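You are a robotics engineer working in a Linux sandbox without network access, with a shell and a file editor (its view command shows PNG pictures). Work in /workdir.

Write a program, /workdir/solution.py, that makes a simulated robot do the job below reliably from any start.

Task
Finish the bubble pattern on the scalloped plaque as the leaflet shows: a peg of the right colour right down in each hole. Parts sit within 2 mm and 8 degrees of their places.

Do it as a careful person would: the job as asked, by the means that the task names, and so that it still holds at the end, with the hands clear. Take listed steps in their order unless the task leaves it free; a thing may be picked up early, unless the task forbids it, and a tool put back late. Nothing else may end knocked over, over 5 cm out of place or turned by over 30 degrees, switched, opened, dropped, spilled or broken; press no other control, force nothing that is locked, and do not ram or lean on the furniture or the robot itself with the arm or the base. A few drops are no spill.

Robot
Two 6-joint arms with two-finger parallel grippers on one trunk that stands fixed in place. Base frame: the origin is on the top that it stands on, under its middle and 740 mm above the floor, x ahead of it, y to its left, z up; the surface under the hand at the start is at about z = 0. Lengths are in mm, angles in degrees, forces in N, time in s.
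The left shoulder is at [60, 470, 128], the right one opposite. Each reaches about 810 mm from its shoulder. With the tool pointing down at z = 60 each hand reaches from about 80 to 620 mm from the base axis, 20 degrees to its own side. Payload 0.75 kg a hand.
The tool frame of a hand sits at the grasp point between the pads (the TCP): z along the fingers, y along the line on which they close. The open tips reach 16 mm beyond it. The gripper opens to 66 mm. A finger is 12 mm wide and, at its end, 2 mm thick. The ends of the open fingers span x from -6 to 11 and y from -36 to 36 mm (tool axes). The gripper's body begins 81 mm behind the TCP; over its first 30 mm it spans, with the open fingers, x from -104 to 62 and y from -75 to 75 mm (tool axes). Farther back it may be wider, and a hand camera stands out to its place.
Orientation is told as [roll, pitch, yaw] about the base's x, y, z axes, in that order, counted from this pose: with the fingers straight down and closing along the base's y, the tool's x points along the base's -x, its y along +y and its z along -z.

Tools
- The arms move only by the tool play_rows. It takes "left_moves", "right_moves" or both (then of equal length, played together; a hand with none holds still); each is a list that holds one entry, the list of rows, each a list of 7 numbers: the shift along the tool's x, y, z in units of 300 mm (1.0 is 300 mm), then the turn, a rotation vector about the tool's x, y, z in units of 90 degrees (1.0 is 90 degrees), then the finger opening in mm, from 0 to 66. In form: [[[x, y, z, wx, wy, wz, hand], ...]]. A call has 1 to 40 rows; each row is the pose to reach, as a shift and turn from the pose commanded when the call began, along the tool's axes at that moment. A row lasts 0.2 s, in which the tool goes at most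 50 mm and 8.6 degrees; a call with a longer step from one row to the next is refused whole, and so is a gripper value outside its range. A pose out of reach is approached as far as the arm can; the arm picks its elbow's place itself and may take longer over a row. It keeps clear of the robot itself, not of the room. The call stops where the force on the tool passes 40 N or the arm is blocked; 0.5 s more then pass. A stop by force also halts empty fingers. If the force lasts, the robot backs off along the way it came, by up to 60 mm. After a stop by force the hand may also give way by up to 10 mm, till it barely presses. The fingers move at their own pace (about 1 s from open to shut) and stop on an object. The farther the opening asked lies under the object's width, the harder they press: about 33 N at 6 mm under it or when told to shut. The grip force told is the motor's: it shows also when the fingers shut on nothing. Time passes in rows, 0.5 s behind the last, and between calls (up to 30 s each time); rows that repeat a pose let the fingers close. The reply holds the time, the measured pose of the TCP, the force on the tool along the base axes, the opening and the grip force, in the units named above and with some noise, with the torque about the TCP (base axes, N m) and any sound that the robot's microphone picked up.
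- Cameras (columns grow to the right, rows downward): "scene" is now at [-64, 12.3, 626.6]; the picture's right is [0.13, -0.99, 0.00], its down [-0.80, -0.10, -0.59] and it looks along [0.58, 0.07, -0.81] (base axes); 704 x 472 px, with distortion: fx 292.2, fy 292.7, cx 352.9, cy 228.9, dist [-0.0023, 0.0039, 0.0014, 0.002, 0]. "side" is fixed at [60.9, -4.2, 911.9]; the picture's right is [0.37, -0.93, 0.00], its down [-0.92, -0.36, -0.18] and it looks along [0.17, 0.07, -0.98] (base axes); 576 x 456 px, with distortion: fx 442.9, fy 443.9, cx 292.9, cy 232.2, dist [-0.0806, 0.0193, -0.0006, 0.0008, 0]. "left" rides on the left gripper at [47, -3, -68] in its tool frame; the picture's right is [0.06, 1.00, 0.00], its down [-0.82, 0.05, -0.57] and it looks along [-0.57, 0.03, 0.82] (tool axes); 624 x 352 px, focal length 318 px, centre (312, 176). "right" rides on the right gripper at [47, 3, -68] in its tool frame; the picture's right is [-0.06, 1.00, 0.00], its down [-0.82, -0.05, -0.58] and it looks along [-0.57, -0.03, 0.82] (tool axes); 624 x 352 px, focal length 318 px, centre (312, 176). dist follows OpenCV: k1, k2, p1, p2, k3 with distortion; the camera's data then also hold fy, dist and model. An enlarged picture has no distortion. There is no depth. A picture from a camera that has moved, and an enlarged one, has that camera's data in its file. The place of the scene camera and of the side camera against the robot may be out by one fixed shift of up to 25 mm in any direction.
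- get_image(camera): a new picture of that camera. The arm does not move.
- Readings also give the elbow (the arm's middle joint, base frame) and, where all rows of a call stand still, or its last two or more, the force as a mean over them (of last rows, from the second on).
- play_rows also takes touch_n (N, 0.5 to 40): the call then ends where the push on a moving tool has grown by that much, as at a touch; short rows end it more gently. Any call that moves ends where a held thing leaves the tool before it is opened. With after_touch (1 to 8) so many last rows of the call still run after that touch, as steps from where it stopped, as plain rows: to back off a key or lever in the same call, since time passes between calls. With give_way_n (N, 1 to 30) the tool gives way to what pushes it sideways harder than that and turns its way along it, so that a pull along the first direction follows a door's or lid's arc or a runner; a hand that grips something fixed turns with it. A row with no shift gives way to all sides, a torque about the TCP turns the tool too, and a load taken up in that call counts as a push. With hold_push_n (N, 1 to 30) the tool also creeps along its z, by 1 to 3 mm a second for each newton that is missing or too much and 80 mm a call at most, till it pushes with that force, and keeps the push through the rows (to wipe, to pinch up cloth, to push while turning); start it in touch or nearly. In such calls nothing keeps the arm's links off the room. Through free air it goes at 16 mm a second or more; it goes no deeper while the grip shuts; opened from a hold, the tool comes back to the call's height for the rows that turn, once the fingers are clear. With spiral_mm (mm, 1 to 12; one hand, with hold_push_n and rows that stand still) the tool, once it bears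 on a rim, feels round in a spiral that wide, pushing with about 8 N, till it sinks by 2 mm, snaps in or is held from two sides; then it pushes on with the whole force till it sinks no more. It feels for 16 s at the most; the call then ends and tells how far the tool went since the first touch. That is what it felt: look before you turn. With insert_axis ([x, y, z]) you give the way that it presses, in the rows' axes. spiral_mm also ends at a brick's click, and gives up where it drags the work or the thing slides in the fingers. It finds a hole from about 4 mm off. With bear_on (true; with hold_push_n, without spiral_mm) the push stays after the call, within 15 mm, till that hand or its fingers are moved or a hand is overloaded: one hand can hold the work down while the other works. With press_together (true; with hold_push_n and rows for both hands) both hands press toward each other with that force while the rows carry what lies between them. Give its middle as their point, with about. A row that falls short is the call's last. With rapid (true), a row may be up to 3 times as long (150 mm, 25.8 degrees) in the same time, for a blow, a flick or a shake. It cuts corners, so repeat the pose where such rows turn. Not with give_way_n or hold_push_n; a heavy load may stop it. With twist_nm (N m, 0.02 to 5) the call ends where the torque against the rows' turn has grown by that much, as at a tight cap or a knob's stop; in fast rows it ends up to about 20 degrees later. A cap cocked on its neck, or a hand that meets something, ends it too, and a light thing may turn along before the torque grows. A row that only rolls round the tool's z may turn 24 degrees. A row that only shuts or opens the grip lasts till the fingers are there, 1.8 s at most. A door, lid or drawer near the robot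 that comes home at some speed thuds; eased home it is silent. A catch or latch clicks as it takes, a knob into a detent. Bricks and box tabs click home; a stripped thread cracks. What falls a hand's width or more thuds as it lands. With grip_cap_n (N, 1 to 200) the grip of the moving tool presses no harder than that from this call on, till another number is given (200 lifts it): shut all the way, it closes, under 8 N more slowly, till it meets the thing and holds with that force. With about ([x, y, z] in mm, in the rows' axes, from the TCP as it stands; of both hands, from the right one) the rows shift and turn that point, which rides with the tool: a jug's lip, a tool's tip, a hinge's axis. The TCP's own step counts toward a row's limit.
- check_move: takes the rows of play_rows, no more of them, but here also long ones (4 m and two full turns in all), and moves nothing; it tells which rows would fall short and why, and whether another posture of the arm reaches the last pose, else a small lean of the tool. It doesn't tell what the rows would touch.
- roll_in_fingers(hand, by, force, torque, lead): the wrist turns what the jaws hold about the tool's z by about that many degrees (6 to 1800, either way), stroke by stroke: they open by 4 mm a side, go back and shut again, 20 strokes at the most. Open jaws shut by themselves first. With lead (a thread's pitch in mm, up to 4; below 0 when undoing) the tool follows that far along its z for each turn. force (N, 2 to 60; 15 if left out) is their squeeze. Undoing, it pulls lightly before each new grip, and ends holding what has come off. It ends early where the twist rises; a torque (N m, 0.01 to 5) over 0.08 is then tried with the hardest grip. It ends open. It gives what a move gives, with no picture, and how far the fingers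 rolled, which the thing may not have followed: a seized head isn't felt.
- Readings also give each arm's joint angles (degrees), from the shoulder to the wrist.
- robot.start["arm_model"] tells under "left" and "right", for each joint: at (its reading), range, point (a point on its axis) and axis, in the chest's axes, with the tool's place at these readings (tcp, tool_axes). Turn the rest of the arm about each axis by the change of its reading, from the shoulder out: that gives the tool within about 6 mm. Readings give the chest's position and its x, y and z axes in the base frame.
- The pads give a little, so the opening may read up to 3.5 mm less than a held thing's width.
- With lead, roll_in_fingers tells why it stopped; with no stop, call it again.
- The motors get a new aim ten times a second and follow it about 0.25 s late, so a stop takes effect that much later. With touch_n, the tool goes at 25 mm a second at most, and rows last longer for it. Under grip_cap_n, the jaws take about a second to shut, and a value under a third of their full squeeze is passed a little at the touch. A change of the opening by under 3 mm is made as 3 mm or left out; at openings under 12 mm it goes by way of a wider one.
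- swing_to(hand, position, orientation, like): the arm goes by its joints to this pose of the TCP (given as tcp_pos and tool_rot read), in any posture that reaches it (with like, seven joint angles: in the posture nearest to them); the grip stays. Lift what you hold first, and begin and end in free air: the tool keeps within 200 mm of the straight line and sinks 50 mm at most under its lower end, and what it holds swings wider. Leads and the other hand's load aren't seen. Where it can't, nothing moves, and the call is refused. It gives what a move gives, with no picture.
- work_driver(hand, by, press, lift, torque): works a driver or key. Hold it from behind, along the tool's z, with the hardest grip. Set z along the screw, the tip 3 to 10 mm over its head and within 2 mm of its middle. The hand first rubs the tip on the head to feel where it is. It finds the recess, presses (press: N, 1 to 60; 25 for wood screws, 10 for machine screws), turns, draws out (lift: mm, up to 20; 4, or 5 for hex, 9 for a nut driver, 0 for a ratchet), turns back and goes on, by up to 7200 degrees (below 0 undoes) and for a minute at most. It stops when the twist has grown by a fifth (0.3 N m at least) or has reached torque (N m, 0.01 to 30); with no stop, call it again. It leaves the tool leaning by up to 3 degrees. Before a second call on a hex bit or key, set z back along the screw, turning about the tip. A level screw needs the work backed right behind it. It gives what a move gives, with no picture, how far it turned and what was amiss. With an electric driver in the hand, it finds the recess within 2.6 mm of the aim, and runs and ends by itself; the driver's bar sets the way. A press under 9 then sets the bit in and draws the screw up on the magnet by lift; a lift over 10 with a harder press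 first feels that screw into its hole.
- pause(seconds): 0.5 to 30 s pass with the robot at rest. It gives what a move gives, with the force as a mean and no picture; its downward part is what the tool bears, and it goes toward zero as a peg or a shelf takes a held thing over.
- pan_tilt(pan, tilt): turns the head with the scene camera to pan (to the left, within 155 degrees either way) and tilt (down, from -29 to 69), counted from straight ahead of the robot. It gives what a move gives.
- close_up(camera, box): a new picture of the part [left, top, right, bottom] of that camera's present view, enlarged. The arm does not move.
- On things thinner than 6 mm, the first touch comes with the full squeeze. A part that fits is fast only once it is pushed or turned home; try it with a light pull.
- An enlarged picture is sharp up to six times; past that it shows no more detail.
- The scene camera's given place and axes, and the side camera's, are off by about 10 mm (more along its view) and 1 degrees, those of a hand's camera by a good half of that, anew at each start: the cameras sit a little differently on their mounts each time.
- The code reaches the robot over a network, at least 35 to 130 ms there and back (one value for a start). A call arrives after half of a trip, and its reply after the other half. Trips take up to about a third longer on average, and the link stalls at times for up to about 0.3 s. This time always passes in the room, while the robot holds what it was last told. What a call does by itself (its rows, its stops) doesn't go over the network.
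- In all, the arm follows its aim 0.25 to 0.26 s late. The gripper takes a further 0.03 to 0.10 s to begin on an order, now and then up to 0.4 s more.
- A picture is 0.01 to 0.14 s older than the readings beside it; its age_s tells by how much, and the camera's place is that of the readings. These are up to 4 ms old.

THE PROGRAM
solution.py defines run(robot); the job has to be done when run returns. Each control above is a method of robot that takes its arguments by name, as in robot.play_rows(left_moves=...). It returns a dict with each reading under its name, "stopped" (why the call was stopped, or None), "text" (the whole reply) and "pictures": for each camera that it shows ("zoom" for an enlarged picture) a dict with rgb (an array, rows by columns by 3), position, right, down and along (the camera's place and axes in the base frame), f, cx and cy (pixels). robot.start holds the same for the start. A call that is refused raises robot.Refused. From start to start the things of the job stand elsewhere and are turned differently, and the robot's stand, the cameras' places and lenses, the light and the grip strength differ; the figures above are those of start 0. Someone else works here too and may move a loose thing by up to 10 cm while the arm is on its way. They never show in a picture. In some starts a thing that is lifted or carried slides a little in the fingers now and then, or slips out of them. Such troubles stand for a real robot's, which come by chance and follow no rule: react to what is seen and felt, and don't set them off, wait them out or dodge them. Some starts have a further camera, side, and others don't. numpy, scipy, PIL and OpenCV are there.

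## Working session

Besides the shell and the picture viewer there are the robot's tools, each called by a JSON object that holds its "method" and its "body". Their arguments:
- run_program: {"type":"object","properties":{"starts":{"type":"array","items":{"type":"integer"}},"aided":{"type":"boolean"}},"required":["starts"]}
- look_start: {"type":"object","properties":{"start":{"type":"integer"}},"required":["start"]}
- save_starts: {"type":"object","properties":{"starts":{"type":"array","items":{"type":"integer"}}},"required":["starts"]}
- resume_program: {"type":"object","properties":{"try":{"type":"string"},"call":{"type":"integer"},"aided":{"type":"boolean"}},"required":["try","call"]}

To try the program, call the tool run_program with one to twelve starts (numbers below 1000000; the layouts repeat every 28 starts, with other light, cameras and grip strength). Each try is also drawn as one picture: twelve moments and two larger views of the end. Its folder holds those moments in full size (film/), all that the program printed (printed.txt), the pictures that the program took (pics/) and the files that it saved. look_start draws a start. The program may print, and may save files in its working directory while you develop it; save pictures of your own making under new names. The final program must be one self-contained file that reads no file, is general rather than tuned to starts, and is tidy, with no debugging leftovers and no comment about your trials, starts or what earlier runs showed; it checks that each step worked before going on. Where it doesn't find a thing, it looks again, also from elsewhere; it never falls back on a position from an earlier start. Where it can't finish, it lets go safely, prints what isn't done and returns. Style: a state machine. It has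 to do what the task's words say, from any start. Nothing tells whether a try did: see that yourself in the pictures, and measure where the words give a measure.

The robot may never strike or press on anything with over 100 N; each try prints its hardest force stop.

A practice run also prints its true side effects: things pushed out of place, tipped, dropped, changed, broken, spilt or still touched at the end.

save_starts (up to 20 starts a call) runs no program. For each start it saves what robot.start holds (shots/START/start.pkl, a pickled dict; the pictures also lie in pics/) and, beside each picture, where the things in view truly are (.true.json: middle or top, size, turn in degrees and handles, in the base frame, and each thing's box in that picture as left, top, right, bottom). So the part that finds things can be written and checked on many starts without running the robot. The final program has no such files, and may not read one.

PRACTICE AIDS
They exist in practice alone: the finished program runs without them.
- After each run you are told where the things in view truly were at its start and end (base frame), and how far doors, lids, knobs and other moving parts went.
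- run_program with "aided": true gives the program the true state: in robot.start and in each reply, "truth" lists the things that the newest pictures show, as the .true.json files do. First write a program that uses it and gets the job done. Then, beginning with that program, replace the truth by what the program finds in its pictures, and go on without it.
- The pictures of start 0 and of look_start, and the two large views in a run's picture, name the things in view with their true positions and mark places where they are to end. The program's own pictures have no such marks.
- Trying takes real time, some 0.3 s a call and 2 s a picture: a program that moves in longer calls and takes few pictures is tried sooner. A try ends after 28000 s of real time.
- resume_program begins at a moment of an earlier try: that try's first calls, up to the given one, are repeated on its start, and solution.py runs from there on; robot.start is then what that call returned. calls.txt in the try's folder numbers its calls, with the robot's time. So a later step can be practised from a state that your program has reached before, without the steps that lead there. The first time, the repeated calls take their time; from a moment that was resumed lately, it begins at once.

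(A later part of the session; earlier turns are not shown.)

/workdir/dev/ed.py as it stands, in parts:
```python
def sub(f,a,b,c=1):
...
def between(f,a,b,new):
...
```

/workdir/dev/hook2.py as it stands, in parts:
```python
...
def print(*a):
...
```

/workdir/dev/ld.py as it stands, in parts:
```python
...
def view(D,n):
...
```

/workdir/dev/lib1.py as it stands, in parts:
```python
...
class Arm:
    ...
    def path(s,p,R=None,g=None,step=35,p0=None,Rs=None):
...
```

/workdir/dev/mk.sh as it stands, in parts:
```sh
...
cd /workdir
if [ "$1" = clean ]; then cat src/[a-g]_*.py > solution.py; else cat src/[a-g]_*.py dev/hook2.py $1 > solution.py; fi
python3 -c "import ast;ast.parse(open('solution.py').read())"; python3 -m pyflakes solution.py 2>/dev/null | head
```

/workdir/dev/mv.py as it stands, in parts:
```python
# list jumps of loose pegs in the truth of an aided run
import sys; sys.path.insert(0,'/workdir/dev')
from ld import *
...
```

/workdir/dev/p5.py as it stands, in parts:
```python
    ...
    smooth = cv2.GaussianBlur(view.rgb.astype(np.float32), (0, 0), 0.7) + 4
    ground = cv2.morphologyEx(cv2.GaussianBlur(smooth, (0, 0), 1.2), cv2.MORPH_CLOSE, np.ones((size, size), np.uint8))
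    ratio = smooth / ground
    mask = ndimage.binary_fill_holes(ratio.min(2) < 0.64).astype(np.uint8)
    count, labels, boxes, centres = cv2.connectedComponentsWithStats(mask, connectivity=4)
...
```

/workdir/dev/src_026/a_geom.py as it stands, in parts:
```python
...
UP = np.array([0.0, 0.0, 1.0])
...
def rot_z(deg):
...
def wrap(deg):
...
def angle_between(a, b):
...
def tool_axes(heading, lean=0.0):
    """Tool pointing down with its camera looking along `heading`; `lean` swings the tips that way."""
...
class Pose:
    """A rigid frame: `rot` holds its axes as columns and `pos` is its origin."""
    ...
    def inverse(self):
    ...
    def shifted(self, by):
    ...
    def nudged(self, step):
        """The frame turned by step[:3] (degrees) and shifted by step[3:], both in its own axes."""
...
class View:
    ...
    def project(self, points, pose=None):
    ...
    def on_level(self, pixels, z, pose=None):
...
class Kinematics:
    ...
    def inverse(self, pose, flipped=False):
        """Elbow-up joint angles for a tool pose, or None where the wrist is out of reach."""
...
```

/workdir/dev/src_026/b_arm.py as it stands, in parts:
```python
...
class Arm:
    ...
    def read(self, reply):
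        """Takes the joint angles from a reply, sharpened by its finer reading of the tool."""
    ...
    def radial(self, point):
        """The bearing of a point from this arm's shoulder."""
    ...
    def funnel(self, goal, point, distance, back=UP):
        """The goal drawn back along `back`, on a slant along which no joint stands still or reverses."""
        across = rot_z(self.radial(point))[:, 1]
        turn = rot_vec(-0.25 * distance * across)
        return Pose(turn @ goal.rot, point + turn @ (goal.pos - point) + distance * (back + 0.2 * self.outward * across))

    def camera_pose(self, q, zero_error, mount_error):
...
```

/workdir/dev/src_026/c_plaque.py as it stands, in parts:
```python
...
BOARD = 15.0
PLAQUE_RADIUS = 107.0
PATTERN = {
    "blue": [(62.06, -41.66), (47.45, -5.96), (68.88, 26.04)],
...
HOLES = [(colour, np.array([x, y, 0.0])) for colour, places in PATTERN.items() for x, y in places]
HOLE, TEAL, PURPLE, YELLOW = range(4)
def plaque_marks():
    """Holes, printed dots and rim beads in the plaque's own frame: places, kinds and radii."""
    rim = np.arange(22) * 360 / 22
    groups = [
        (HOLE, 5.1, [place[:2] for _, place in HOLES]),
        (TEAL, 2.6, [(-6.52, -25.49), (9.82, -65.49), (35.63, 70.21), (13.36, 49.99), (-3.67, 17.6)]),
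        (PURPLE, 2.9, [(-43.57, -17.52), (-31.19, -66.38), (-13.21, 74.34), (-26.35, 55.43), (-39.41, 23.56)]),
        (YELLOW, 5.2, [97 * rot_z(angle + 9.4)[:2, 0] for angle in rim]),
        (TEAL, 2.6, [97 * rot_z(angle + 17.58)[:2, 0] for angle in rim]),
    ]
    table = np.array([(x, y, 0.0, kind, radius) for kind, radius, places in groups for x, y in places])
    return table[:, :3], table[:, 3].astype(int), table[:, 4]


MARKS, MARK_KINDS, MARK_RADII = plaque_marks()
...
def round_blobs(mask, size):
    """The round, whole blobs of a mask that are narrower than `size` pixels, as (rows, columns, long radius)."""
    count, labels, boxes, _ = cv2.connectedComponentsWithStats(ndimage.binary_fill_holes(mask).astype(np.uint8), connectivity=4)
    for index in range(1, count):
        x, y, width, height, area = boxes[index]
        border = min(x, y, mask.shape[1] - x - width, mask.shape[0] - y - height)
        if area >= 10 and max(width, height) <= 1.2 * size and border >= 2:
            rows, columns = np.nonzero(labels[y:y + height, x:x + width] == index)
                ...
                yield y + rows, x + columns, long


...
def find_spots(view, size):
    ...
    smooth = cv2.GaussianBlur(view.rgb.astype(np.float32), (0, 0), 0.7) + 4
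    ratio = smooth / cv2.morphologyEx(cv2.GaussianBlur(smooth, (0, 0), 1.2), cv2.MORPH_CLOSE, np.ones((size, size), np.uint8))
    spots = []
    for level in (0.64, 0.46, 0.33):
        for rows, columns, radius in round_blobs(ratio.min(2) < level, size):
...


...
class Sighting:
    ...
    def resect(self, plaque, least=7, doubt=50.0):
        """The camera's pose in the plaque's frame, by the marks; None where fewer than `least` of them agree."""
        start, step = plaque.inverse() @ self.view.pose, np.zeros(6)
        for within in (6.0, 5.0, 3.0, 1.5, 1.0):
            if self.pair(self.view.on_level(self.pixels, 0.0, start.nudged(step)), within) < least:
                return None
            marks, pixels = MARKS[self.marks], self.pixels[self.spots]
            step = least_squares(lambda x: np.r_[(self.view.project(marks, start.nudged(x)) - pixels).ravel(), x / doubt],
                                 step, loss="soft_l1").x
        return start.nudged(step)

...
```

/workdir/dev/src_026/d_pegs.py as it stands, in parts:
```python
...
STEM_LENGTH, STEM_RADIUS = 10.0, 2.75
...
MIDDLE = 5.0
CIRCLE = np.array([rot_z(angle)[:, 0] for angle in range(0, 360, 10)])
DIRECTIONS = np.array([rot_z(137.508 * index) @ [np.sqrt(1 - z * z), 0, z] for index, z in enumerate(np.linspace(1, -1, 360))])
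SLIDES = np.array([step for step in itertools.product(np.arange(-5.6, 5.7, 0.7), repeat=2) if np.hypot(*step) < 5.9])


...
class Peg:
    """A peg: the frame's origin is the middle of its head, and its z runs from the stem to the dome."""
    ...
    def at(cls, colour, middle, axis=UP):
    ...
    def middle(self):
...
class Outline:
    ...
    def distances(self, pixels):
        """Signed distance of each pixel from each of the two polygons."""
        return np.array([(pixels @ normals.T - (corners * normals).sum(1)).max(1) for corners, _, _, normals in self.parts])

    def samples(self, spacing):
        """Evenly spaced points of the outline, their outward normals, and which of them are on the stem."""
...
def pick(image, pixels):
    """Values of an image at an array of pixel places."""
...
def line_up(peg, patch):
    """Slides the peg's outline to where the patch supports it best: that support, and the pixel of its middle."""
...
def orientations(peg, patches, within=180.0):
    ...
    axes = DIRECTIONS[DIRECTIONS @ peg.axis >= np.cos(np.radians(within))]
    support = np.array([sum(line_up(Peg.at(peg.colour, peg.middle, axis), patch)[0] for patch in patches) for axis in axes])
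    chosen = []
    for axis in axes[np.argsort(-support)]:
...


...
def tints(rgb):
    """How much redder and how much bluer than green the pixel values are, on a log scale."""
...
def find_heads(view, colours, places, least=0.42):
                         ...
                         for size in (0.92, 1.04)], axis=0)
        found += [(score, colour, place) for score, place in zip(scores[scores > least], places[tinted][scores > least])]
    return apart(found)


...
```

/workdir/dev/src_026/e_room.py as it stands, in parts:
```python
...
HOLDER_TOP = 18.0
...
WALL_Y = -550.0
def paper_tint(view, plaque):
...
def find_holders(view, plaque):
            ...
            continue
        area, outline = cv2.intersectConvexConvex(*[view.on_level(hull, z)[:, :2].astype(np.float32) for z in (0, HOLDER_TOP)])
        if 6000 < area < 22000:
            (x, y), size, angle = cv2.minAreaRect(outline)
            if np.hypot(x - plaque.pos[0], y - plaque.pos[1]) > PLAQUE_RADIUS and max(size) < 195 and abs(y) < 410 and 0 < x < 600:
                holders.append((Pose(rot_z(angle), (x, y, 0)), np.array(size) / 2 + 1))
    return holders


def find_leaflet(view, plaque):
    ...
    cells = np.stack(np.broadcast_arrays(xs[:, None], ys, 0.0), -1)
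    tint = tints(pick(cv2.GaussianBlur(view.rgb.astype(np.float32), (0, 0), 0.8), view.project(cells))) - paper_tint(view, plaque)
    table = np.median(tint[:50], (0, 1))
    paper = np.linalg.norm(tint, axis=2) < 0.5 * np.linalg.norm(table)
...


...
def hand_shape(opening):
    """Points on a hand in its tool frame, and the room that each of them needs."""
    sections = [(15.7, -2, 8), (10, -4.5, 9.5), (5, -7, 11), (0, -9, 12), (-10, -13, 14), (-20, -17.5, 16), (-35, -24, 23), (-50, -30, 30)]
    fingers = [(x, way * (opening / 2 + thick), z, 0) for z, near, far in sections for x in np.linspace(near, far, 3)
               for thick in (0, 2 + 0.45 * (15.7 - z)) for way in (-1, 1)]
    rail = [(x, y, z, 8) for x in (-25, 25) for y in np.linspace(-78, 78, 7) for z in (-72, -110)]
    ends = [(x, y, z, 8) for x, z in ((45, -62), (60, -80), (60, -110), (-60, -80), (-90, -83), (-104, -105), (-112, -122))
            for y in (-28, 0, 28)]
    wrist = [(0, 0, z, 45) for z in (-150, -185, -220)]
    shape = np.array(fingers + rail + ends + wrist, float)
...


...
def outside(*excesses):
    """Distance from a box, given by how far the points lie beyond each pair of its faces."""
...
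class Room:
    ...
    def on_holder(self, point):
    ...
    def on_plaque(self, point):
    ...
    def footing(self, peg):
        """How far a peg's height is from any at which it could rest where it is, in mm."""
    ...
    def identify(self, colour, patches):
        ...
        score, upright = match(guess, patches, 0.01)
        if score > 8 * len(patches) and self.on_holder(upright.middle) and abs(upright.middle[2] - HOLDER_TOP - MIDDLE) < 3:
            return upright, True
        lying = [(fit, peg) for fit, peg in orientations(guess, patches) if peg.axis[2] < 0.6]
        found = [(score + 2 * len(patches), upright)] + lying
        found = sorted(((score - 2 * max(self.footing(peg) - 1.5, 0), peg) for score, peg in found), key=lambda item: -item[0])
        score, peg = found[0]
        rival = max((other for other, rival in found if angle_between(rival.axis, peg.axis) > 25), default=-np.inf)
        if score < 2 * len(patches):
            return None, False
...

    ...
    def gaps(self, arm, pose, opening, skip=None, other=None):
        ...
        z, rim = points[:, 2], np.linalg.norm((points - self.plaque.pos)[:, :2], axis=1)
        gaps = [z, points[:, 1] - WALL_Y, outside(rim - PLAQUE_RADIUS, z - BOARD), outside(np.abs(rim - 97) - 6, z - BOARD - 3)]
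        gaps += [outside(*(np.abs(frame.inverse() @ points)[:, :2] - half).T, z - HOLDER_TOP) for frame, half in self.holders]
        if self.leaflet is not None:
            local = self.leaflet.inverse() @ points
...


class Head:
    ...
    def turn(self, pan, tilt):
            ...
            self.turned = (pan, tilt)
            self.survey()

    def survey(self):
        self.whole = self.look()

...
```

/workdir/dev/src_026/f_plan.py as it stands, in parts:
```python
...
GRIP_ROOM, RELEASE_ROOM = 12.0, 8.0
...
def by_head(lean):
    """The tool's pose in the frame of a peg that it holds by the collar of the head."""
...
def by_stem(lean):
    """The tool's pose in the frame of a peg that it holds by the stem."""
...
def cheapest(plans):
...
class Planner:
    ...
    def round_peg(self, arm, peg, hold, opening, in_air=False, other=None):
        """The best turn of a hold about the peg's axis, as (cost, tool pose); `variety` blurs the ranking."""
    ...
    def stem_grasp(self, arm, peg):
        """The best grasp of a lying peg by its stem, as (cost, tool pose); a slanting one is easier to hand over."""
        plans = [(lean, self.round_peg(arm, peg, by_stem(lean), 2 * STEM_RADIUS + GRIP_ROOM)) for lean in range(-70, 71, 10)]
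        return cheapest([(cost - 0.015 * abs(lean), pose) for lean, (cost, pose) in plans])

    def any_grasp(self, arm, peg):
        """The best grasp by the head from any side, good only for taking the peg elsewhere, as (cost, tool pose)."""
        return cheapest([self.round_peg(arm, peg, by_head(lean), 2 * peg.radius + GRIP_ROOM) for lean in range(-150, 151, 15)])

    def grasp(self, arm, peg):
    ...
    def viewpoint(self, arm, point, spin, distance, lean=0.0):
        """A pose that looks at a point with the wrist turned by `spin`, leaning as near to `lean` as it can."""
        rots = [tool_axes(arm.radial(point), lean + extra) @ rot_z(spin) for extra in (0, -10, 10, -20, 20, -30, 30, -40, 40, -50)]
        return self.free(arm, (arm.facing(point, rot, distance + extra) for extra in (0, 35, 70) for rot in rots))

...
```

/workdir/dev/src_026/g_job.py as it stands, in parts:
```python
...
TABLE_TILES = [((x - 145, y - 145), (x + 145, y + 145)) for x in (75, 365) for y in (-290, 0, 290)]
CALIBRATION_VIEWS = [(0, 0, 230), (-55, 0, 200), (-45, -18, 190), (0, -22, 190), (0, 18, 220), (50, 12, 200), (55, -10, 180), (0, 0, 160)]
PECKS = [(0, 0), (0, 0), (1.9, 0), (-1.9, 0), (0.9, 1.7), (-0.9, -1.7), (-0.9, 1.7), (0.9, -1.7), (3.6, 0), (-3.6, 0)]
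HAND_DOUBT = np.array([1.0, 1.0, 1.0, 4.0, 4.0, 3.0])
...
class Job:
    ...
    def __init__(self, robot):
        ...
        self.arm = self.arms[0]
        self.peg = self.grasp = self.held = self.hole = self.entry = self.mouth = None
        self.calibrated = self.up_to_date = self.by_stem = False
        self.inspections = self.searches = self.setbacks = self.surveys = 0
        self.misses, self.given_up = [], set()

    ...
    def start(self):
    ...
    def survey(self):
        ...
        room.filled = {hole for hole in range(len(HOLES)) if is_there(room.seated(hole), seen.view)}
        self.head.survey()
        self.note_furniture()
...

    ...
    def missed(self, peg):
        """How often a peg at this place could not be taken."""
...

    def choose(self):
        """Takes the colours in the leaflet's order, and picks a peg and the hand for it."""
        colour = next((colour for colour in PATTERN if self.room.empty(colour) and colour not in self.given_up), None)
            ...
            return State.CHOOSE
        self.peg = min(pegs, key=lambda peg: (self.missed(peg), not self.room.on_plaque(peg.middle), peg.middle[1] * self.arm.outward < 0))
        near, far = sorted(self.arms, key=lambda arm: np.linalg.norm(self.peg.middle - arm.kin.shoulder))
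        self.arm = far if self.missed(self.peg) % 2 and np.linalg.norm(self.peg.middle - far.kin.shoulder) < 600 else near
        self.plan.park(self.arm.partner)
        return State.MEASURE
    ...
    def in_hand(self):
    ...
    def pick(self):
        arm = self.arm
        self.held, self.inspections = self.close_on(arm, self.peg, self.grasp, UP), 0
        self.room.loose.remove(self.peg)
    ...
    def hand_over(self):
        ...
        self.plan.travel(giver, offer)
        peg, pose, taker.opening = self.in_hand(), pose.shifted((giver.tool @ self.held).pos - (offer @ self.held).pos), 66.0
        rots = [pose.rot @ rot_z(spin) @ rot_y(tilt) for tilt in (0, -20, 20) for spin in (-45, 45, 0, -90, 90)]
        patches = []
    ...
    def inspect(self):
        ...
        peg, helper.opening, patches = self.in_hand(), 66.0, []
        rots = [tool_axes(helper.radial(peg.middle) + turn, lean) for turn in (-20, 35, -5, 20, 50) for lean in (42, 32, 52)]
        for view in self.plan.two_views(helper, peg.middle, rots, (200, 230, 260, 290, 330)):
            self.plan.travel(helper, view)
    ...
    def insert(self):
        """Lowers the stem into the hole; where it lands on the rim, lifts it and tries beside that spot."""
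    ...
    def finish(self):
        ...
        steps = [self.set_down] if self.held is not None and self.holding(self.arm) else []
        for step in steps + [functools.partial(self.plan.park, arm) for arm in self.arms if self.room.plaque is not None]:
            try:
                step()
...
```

```bash
cd /workdir; cat > /tmp/tidy.py <<'E'
import sys; sys.path.insert(0,'/workdir/dev')
from ed import *
import re
# docstring
s=open('src/a_geom.py').read()
open('src/a_geom.py','w').write('''"""Finishes the bubble pattern on the scalloped plaque, colour by colour in the leaflet's order.

The plaque's printed marks are used to calibrate both arms and all cameras. Each peg is then viewed from several
sides, taken by its head (a lying one by its stem, to be handed to the other hand), lowered into a hole of its colour
and checked. `Job` at the end is the state machine. Lengths are in mm and angles in degrees.
"""

'''+s)
sub('b_arm.py','''        return Pose(turn @ goal.rot, point + turn @ (goal.pos - point) + distance * (back + 0.2 * self.outward * across))
''','''        shift = distance * (back + 0.2 * self.outward * across)
        return Pose(turn @ goal.rot, point + turn @ (goal.pos - point) + shift)
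''')
sub('c_plaque.py','''    count, labels, boxes, _ = cv2.connectedComponentsWithStats(ndimage.binary_fill_holes(mask).astype(np.uint8), connectivity=4)
''','''    solid = ndimage.binary_fill_holes(mask).astype(np.uint8)
    count, labels, boxes, _ = cv2.connectedComponentsWithStats(solid, connectivity=4)
''')
sub('c_plaque.py','''    ratio = smooth / cv2.morphologyEx(cv2.GaussianBlur(smooth, (0, 0), 1.2), cv2.MORPH_CLOSE, np.ones((size, size), np.uint8))
    spots = []
''','''    ground = cv2.morphologyEx(cv2.GaussianBlur(smooth, (0, 0), 1.2), cv2.MORPH_CLOSE, np.ones((size, size), np.uint8))
    ratio, spots = smooth / ground, []
''')
sub('c_plaque.py','''        start, step = plaque.inverse() @ self.view.pose, np.zeros(6)
        for within''','''        start, step = plaque.inverse() @ self.view.pose, np.zeros(6)

        def misses(x):
            pixels = self.view.project(MARKS[self.marks], start.nudged(x))
            return np.r_[(pixels - self.pixels[self.spots]).ravel(), x / doubt]

        for within''')
sub('c_plaque.py','''            marks, pixels = MARKS[self.marks], self.pixels[self.spots]
            step = least_squares(lambda x: np.r_[(self.view.project(marks, start.nudged(x)) - pixels).ravel(), x / doubt],
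                                 step, loss="soft_l1").x
''','''            step = least_squares(misses, step, loss="soft_l1").x
''')
sub('d_pegs.py','''DIRECTIONS = np.array([rot_z(137.508 * index) @ [np.sqrt(1 - z * z), 0, z] for index, z in enumerate(np.linspace(1, -1, 360))])
''','''DIRECTIONS = np.array([rot_z(137.508 * index) @ [np.sqrt(1 - z * z), 0, z]
                       for index, z in enumerate(np.linspace(1, -1, 360))])
''')
sub('d_pegs.py','''        return np.array([(pixels @ normals.T - (corners * normals).sum(1)).max(1) for corners, _, _, normals in self.parts])
''','''        return np.array([(pixels @ normals.T - (corners * normals).sum(1)).max(1)
                         for corners, _, _, normals in self.parts])
''')
sub('d_pegs.py','''    support = np.array([sum(line_up(Peg.at(peg.colour, peg.middle, axis), patch)[0] for patch in patches) for axis in axes])
''','''    trials = [Peg.at(peg.colour, peg.middle, axis) for axis in axes]
    support = np.array([sum(line_up(trial, patch)[0] for patch in patches) for trial in trials])
''')
sub('d_pegs.py','''        found += [(score, colour, place) for score, place in zip(scores[scores > least], places[tinted][scores > least])]
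''','''        found += [(score, colour, place) for score, place in zip(scores, places[tinted]) if score > least]
''')
sub('e_room.py','''        area, outline = cv2.intersectConvexConvex(*[view.on_level(hull, z)[:, :2].astype(np.float32) for z in (0, HOLDER_TOP)])
''','''        foot, top = (view.on_level(hull, z)[:, :2].astype(np.float32) for z in (0, HOLDER_TOP))
        area, outline = cv2.intersectConvexConvex(foot, top)
''')
sub('e_room.py','''            if np.hypot(x - plaque.pos[0], y - plaque.pos[1]) > PLAQUE_RADIUS and max(size) < 195 and abs(y) < 410 and 0 < x < 600:
''','''            beside_plaque = np.hypot(x - plaque.pos[0], y - plaque.pos[1]) > PLAQUE_RADIUS
            if beside_plaque and max(size) < 195 and abs(y) < 410 and 0 < x < 600:
''')
sub('e_room.py','''    tint = tints(pick(cv2.GaussianBlur(view.rgb.astype(np.float32), (0, 0), 0.8), view.project(cells))) - paper_tint(view, plaque)
''','''    smooth = cv2.GaussianBlur(view.rgb.astype(np.float32), (0, 0), 0.8)
    tint = tints(pick(smooth, view.project(cells))) - paper_tint(view, plaque)
''')
sub('e_room.py','''(-10, -13, 14), (-20, -17.5, 16), (-35, -24, 23), (-50, -30, 30)]''','''(-10, -13, 14),
                (-20, -17.5, 16), (-35, -24, 23), (-50, -30, 30)]''')
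sub('e_room.py','''    ends = [(x, y, z, 8) for x, z in ((45, -62), (60, -80), (60, -110), (-60, -80), (-90, -83), (-104, -105), (-112, -122))
            for y in (-28, 0, 28)]
''','''    profile = [(45, -62), (60, -80), (60, -110), (-60, -80), (-90, -83), (-104, -105), (-112, -122)]
    ends = [(x, y, z, 8) for x, z in profile for y in (-28, 0, 28)]
''')
sub('e_room.py','''        if score > 8 * len(patches) and self.on_holder(upright.middle) and abs(upright.middle[2] - HOLDER_TOP - MIDDLE) < 3:
''','''        in_holder = self.on_holder(upright.middle) and abs(upright.middle[2] - HOLDER_TOP - MIDDLE) < 3
        if in_holder and score > 8 * len(patches):
''')
sub('e_room.py','''        found = sorted(((score - 2 * max(self.footing(peg) - 1.5, 0), peg) for score, peg in found), key=lambda item: -item[0])
        score, peg = found[0]
        rival = max((other for other, rival in found if angle_between(rival.axis, peg.axis) > 25), default=-np.inf)
''','''        found = [(fit - 2 * max(self.footing(peg) - 1.5, 0), peg) for fit, peg in found]
        score, peg = max(found, key=lambda item: item[0])
        rival = max((fit for fit, other in found if angle_between(other.axis, peg.axis) > 25), default=-np.inf)
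''')
sub('e_room.py','''        gaps = [z, points[:, 1] - WALL_Y, outside(rim - PLAQUE_RADIUS, z - BOARD), outside(np.abs(rim - 97) - 6, z - BOARD - 3)]
        gaps += [outside(*(np.abs(frame.inverse() @ points)[:, :2] - half).T, z - HOLDER_TOP) for frame, half in self.holders]
''','''        board, beads = outside(rim - PLAQUE_RADIUS, z - BOARD), outside(np.abs(rim - BEAD_RING) - 6, z - BOARD - 3)
        gaps = [z, points[:, 1] - WALL_Y, board, beads]
        for frame, half in self.holders:
            gaps.append(outside(*(np.abs(frame.inverse() @ points)[:, :2] - half).T, z - HOLDER_TOP))
''')
sub('c_plaque.py','PLAQUE_RADIUS = 107.0\n','PLAQUE_RADIUS, BEAD_RING = 107.0, 97.0\n')
sub('c_plaque.py','[97 * rot_z','[BEAD_RING * rot_z',0)
sub('e_room.py','''            self.survey()

    def survey(self):
''','''            self.refresh()

    def refresh(self):
        """Takes a new picture of the whole view."""
''')
sub('g_job.py','self.head.survey()','self.head.refresh()')
sub('f_plan.py','''        plans = [(lean, self.round_peg(arm, peg, by_stem(lean), 2 * STEM_RADIUS + GRIP_ROOM)) for lean in range(-70, 71, 10)]
''','''        opening = 2 * STEM_RADIUS + GRIP_ROOM
        plans = [(lean, self.round_peg(arm, peg, by_stem(lean), opening)) for lean in range(-70, 71, 10)]
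''')
sub('f_plan.py','''        return cheapest([self.round_peg(arm, peg, by_head(lean), 2 * peg.radius + GRIP_ROOM) for lean in range(-150, 151, 15)])
''','''        opening = 2 * peg.radius + GRIP_ROOM
        return cheapest([self.round_peg(arm, peg, by_head(lean), opening) for lean in range(-150, 151, 15)])
''')
sub('f_plan.py','''        rots = [tool_axes(arm.radial(point), lean + extra) @ rot_z(spin) for extra in (0, -10, 10, -20, 20, -30, 30, -40, 40, -50)]
''','''        leans = lean + np.array([0, -10, 10, -20, 20, -30, 30, -40, 40, -50])
        rots = [tool_axes(arm.radial(point), angle) @ rot_z(spin) for angle in leans]
''')
sub('g_job.py','''(0, -22, 190), (0, 18, 220), (50''','''(0, -22, 190),
                     (0, 18, 220), (50''')
sub('g_job.py','''        self.peg = min(pegs, key=lambda peg: (self.missed(peg), not self.room.on_plaque(peg.middle), peg.middle[1] * self.arm.outward < 0))
''','''        self.peg = min(pegs, key=self.rank)
''')
sub('g_job.py','''    def choose(self):
''','''    def rank(self, peg):
        """Puts untried pegs first, then those that lie on the plaque, then those on the side of the hand in use."""
        return self.missed(peg), not self.room.on_plaque(peg.middle), peg.middle[1] * self.arm.outward < 0

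    def choose(self):
''')
sub('g_job.py','''        self.arm = far if self.missed(self.peg) % 2 and np.linalg.norm(self.peg.middle - far.kin.shoulder) < 600 else near
''','''        in_reach = np.linalg.norm(self.peg.middle - far.kin.shoulder) < 600
        self.arm = far if in_reach and self.missed(self.peg) % 2 else near
''')
sub('g_job.py','''        peg, pose, taker.opening = self.in_hand(), pose.shifted((giver.tool @ self.held).pos - (offer @ self.held).pos), 66.0
''','''        peg, taker.opening = self.in_hand(), 66.0
        pose = pose.shifted(peg.middle - (offer @ self.held).pos)
''')
sub('g_job.py','''        rots = [tool_axes(helper.radial(peg.middle) + turn, lean) for turn in (-20, 35, -5, 20, 50) for lean in (42, 32, 52)]
''','''        heading = helper.radial(peg.middle)
        rots = [tool_axes(heading + turn, lean) for turn in (-20, 35, -5, 20, 50) for lean in (42, 32, 52)]
''')
sub('g_job.py','''        for step in steps + [functools.partial(self.plan.park, arm) for arm in self.arms if self.room.plaque is not None]:
''','''        if self.room.plaque is not None:
            steps += [functools.partial(self.plan.park, arm) for arm in self.arms]
        for step in steps:
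''')
sub('g_job.py','self.by_stem','self.on_stem',0)
sub('g_job.py','self.peg = self.grasp = self.held','self.peg = self.approach = self.held')
sub('g_job.py','(self.grasp, self.on_stem)','(self.approach, self.on_stem)')
sub('g_job.py','self.peg, self.grasp, UP','self.peg, self.approach, UP')
sub('g_job.py','self.approach','self.pick_pose',0)
sub('g_job.py',' = self.surveys = 0',' = 0')
# the sampling helper shares its name with a state
for f in 'd_pegs.py','e_room.py':
    s=open('src/'+f).read(); s=re.sub(r'\bpick\(','sample(',s); open('src/'+f,'w').write(s)
s=open('dev/hook2.py').read().replace('self.by_stem','self.on_stem').replace('self.grasp','self.pick_pose'); open('dev/hook2.py','w').write(s)
E
python3 /tmp/tidy.py; awk 'length>120{print FILENAME":"FNR": "$0}' src/*.py; grep -n 'pick(' src/*.py dev/*.py | head; dev/mk.sh
cat > dev/unused.py <<'E'
import ast,re,collections
s=''.join(open(f).read() for f in sorted(__import__('glob').glob('/workdir/src/[a-g]_*.py')))
t=ast.parse(s); words=collections.Counter(re.findall(r'[A-Za-z_]\w*',s))
for n in ast.walk(t):
    if isinstance(n,(ast.FunctionDef,ast.ClassDef)) and words[n.name]<2: print('unused def',n.name)
    if isinstance(n,ast.Name) and isinstance(n.ctx,ast.Store) and words[n.id]<2: print('unused name',n.id)
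    if isinstance(n,ast.Attribute) and isinstance(n.ctx,ast.Store) and words[n.attr]<2: print('unused attr',n.attr)
    if isinstance(n,ast.alias) and words[(n.asname or n.name).split('.')[-1]]<2: print('unused import',n.name)
for f in ast.walk(t):
    if isinstance(f,ast.FunctionDef):
        st={n.id for n in ast.walk(f) if isinstance(n,ast.Name) and isinstance(n.ctx,ast.Store)}|{a.arg for a in f.args.args}
        ld={n.id for n in ast.walk(f) if isinstance(n,ast.Name) and isinstance(n.ctx,ast.Load)}
        if st-ld-{'_','self'}: print(f.name,st-ld-{'_','self'})
E
python3 dev/unused.py
```

```text
src/g_job.py:244:    def pick(self):
unused def wrap
unused def __matmul__
unused def find_plaque
unused def survey
unused def choose
unused def measure
unused def pick
unused def hand_over
unused def inspect
unused def release
unused def recover
unused def finish
unused name MARK_RADII
```

```bash
cd /workdir; cat > /tmp/tidy2.py <<'E'
import sys; sys.path.insert(0,'/workdir/dev')
from ed import *
between('a_geom.py','def wrap(deg):','def bearing','')
between('c_plaque.py','def plaque_marks():','INNER =','''def plaque_marks():
    """Holes, printed dots and rim beads in the plaque's own frame: their places and their kinds."""
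    rim = np.arange(22) * 360 / 22
    groups = [
        (HOLE, [place[:2] for _, place in HOLES]),
        (TEAL, [(-6.52, -25.49), (9.82, -65.49), (35.63, 70.21), (13.36, 49.99), (-3.67, 17.6)]),
        (PURPLE, [(-43.57, -17.52), (-31.19, -66.38), (-13.21, 74.34), (-26.35, 55.43), (-39.41, 23.56)]),
        (YELLOW, [BEAD_RING * rot_z(angle + 9.4)[:2, 0] for angle in rim]),
        (TEAL, [BEAD_RING * rot_z(angle + 17.58)[:2, 0] for angle in rim]),
    ]
    table = np.array([(x, y, 0.0, kind) for kind, places in groups for x, y in places])
    return table[:, :3], table[:, 3].astype(int)


MARKS, MARK_KINDS = plaque_marks()
''')
E
python3 /tmp/tidy2.py; grep -n 'wrap(\|MARK_RADII' dev/*.py src/*.py | head; dev/mk.sh; python3 -c "import solution"
```

```text
dev/hook2.py:127:def _wrap(name):
dev/hook2.py:139:    _wrap(_s.name.lower())
```

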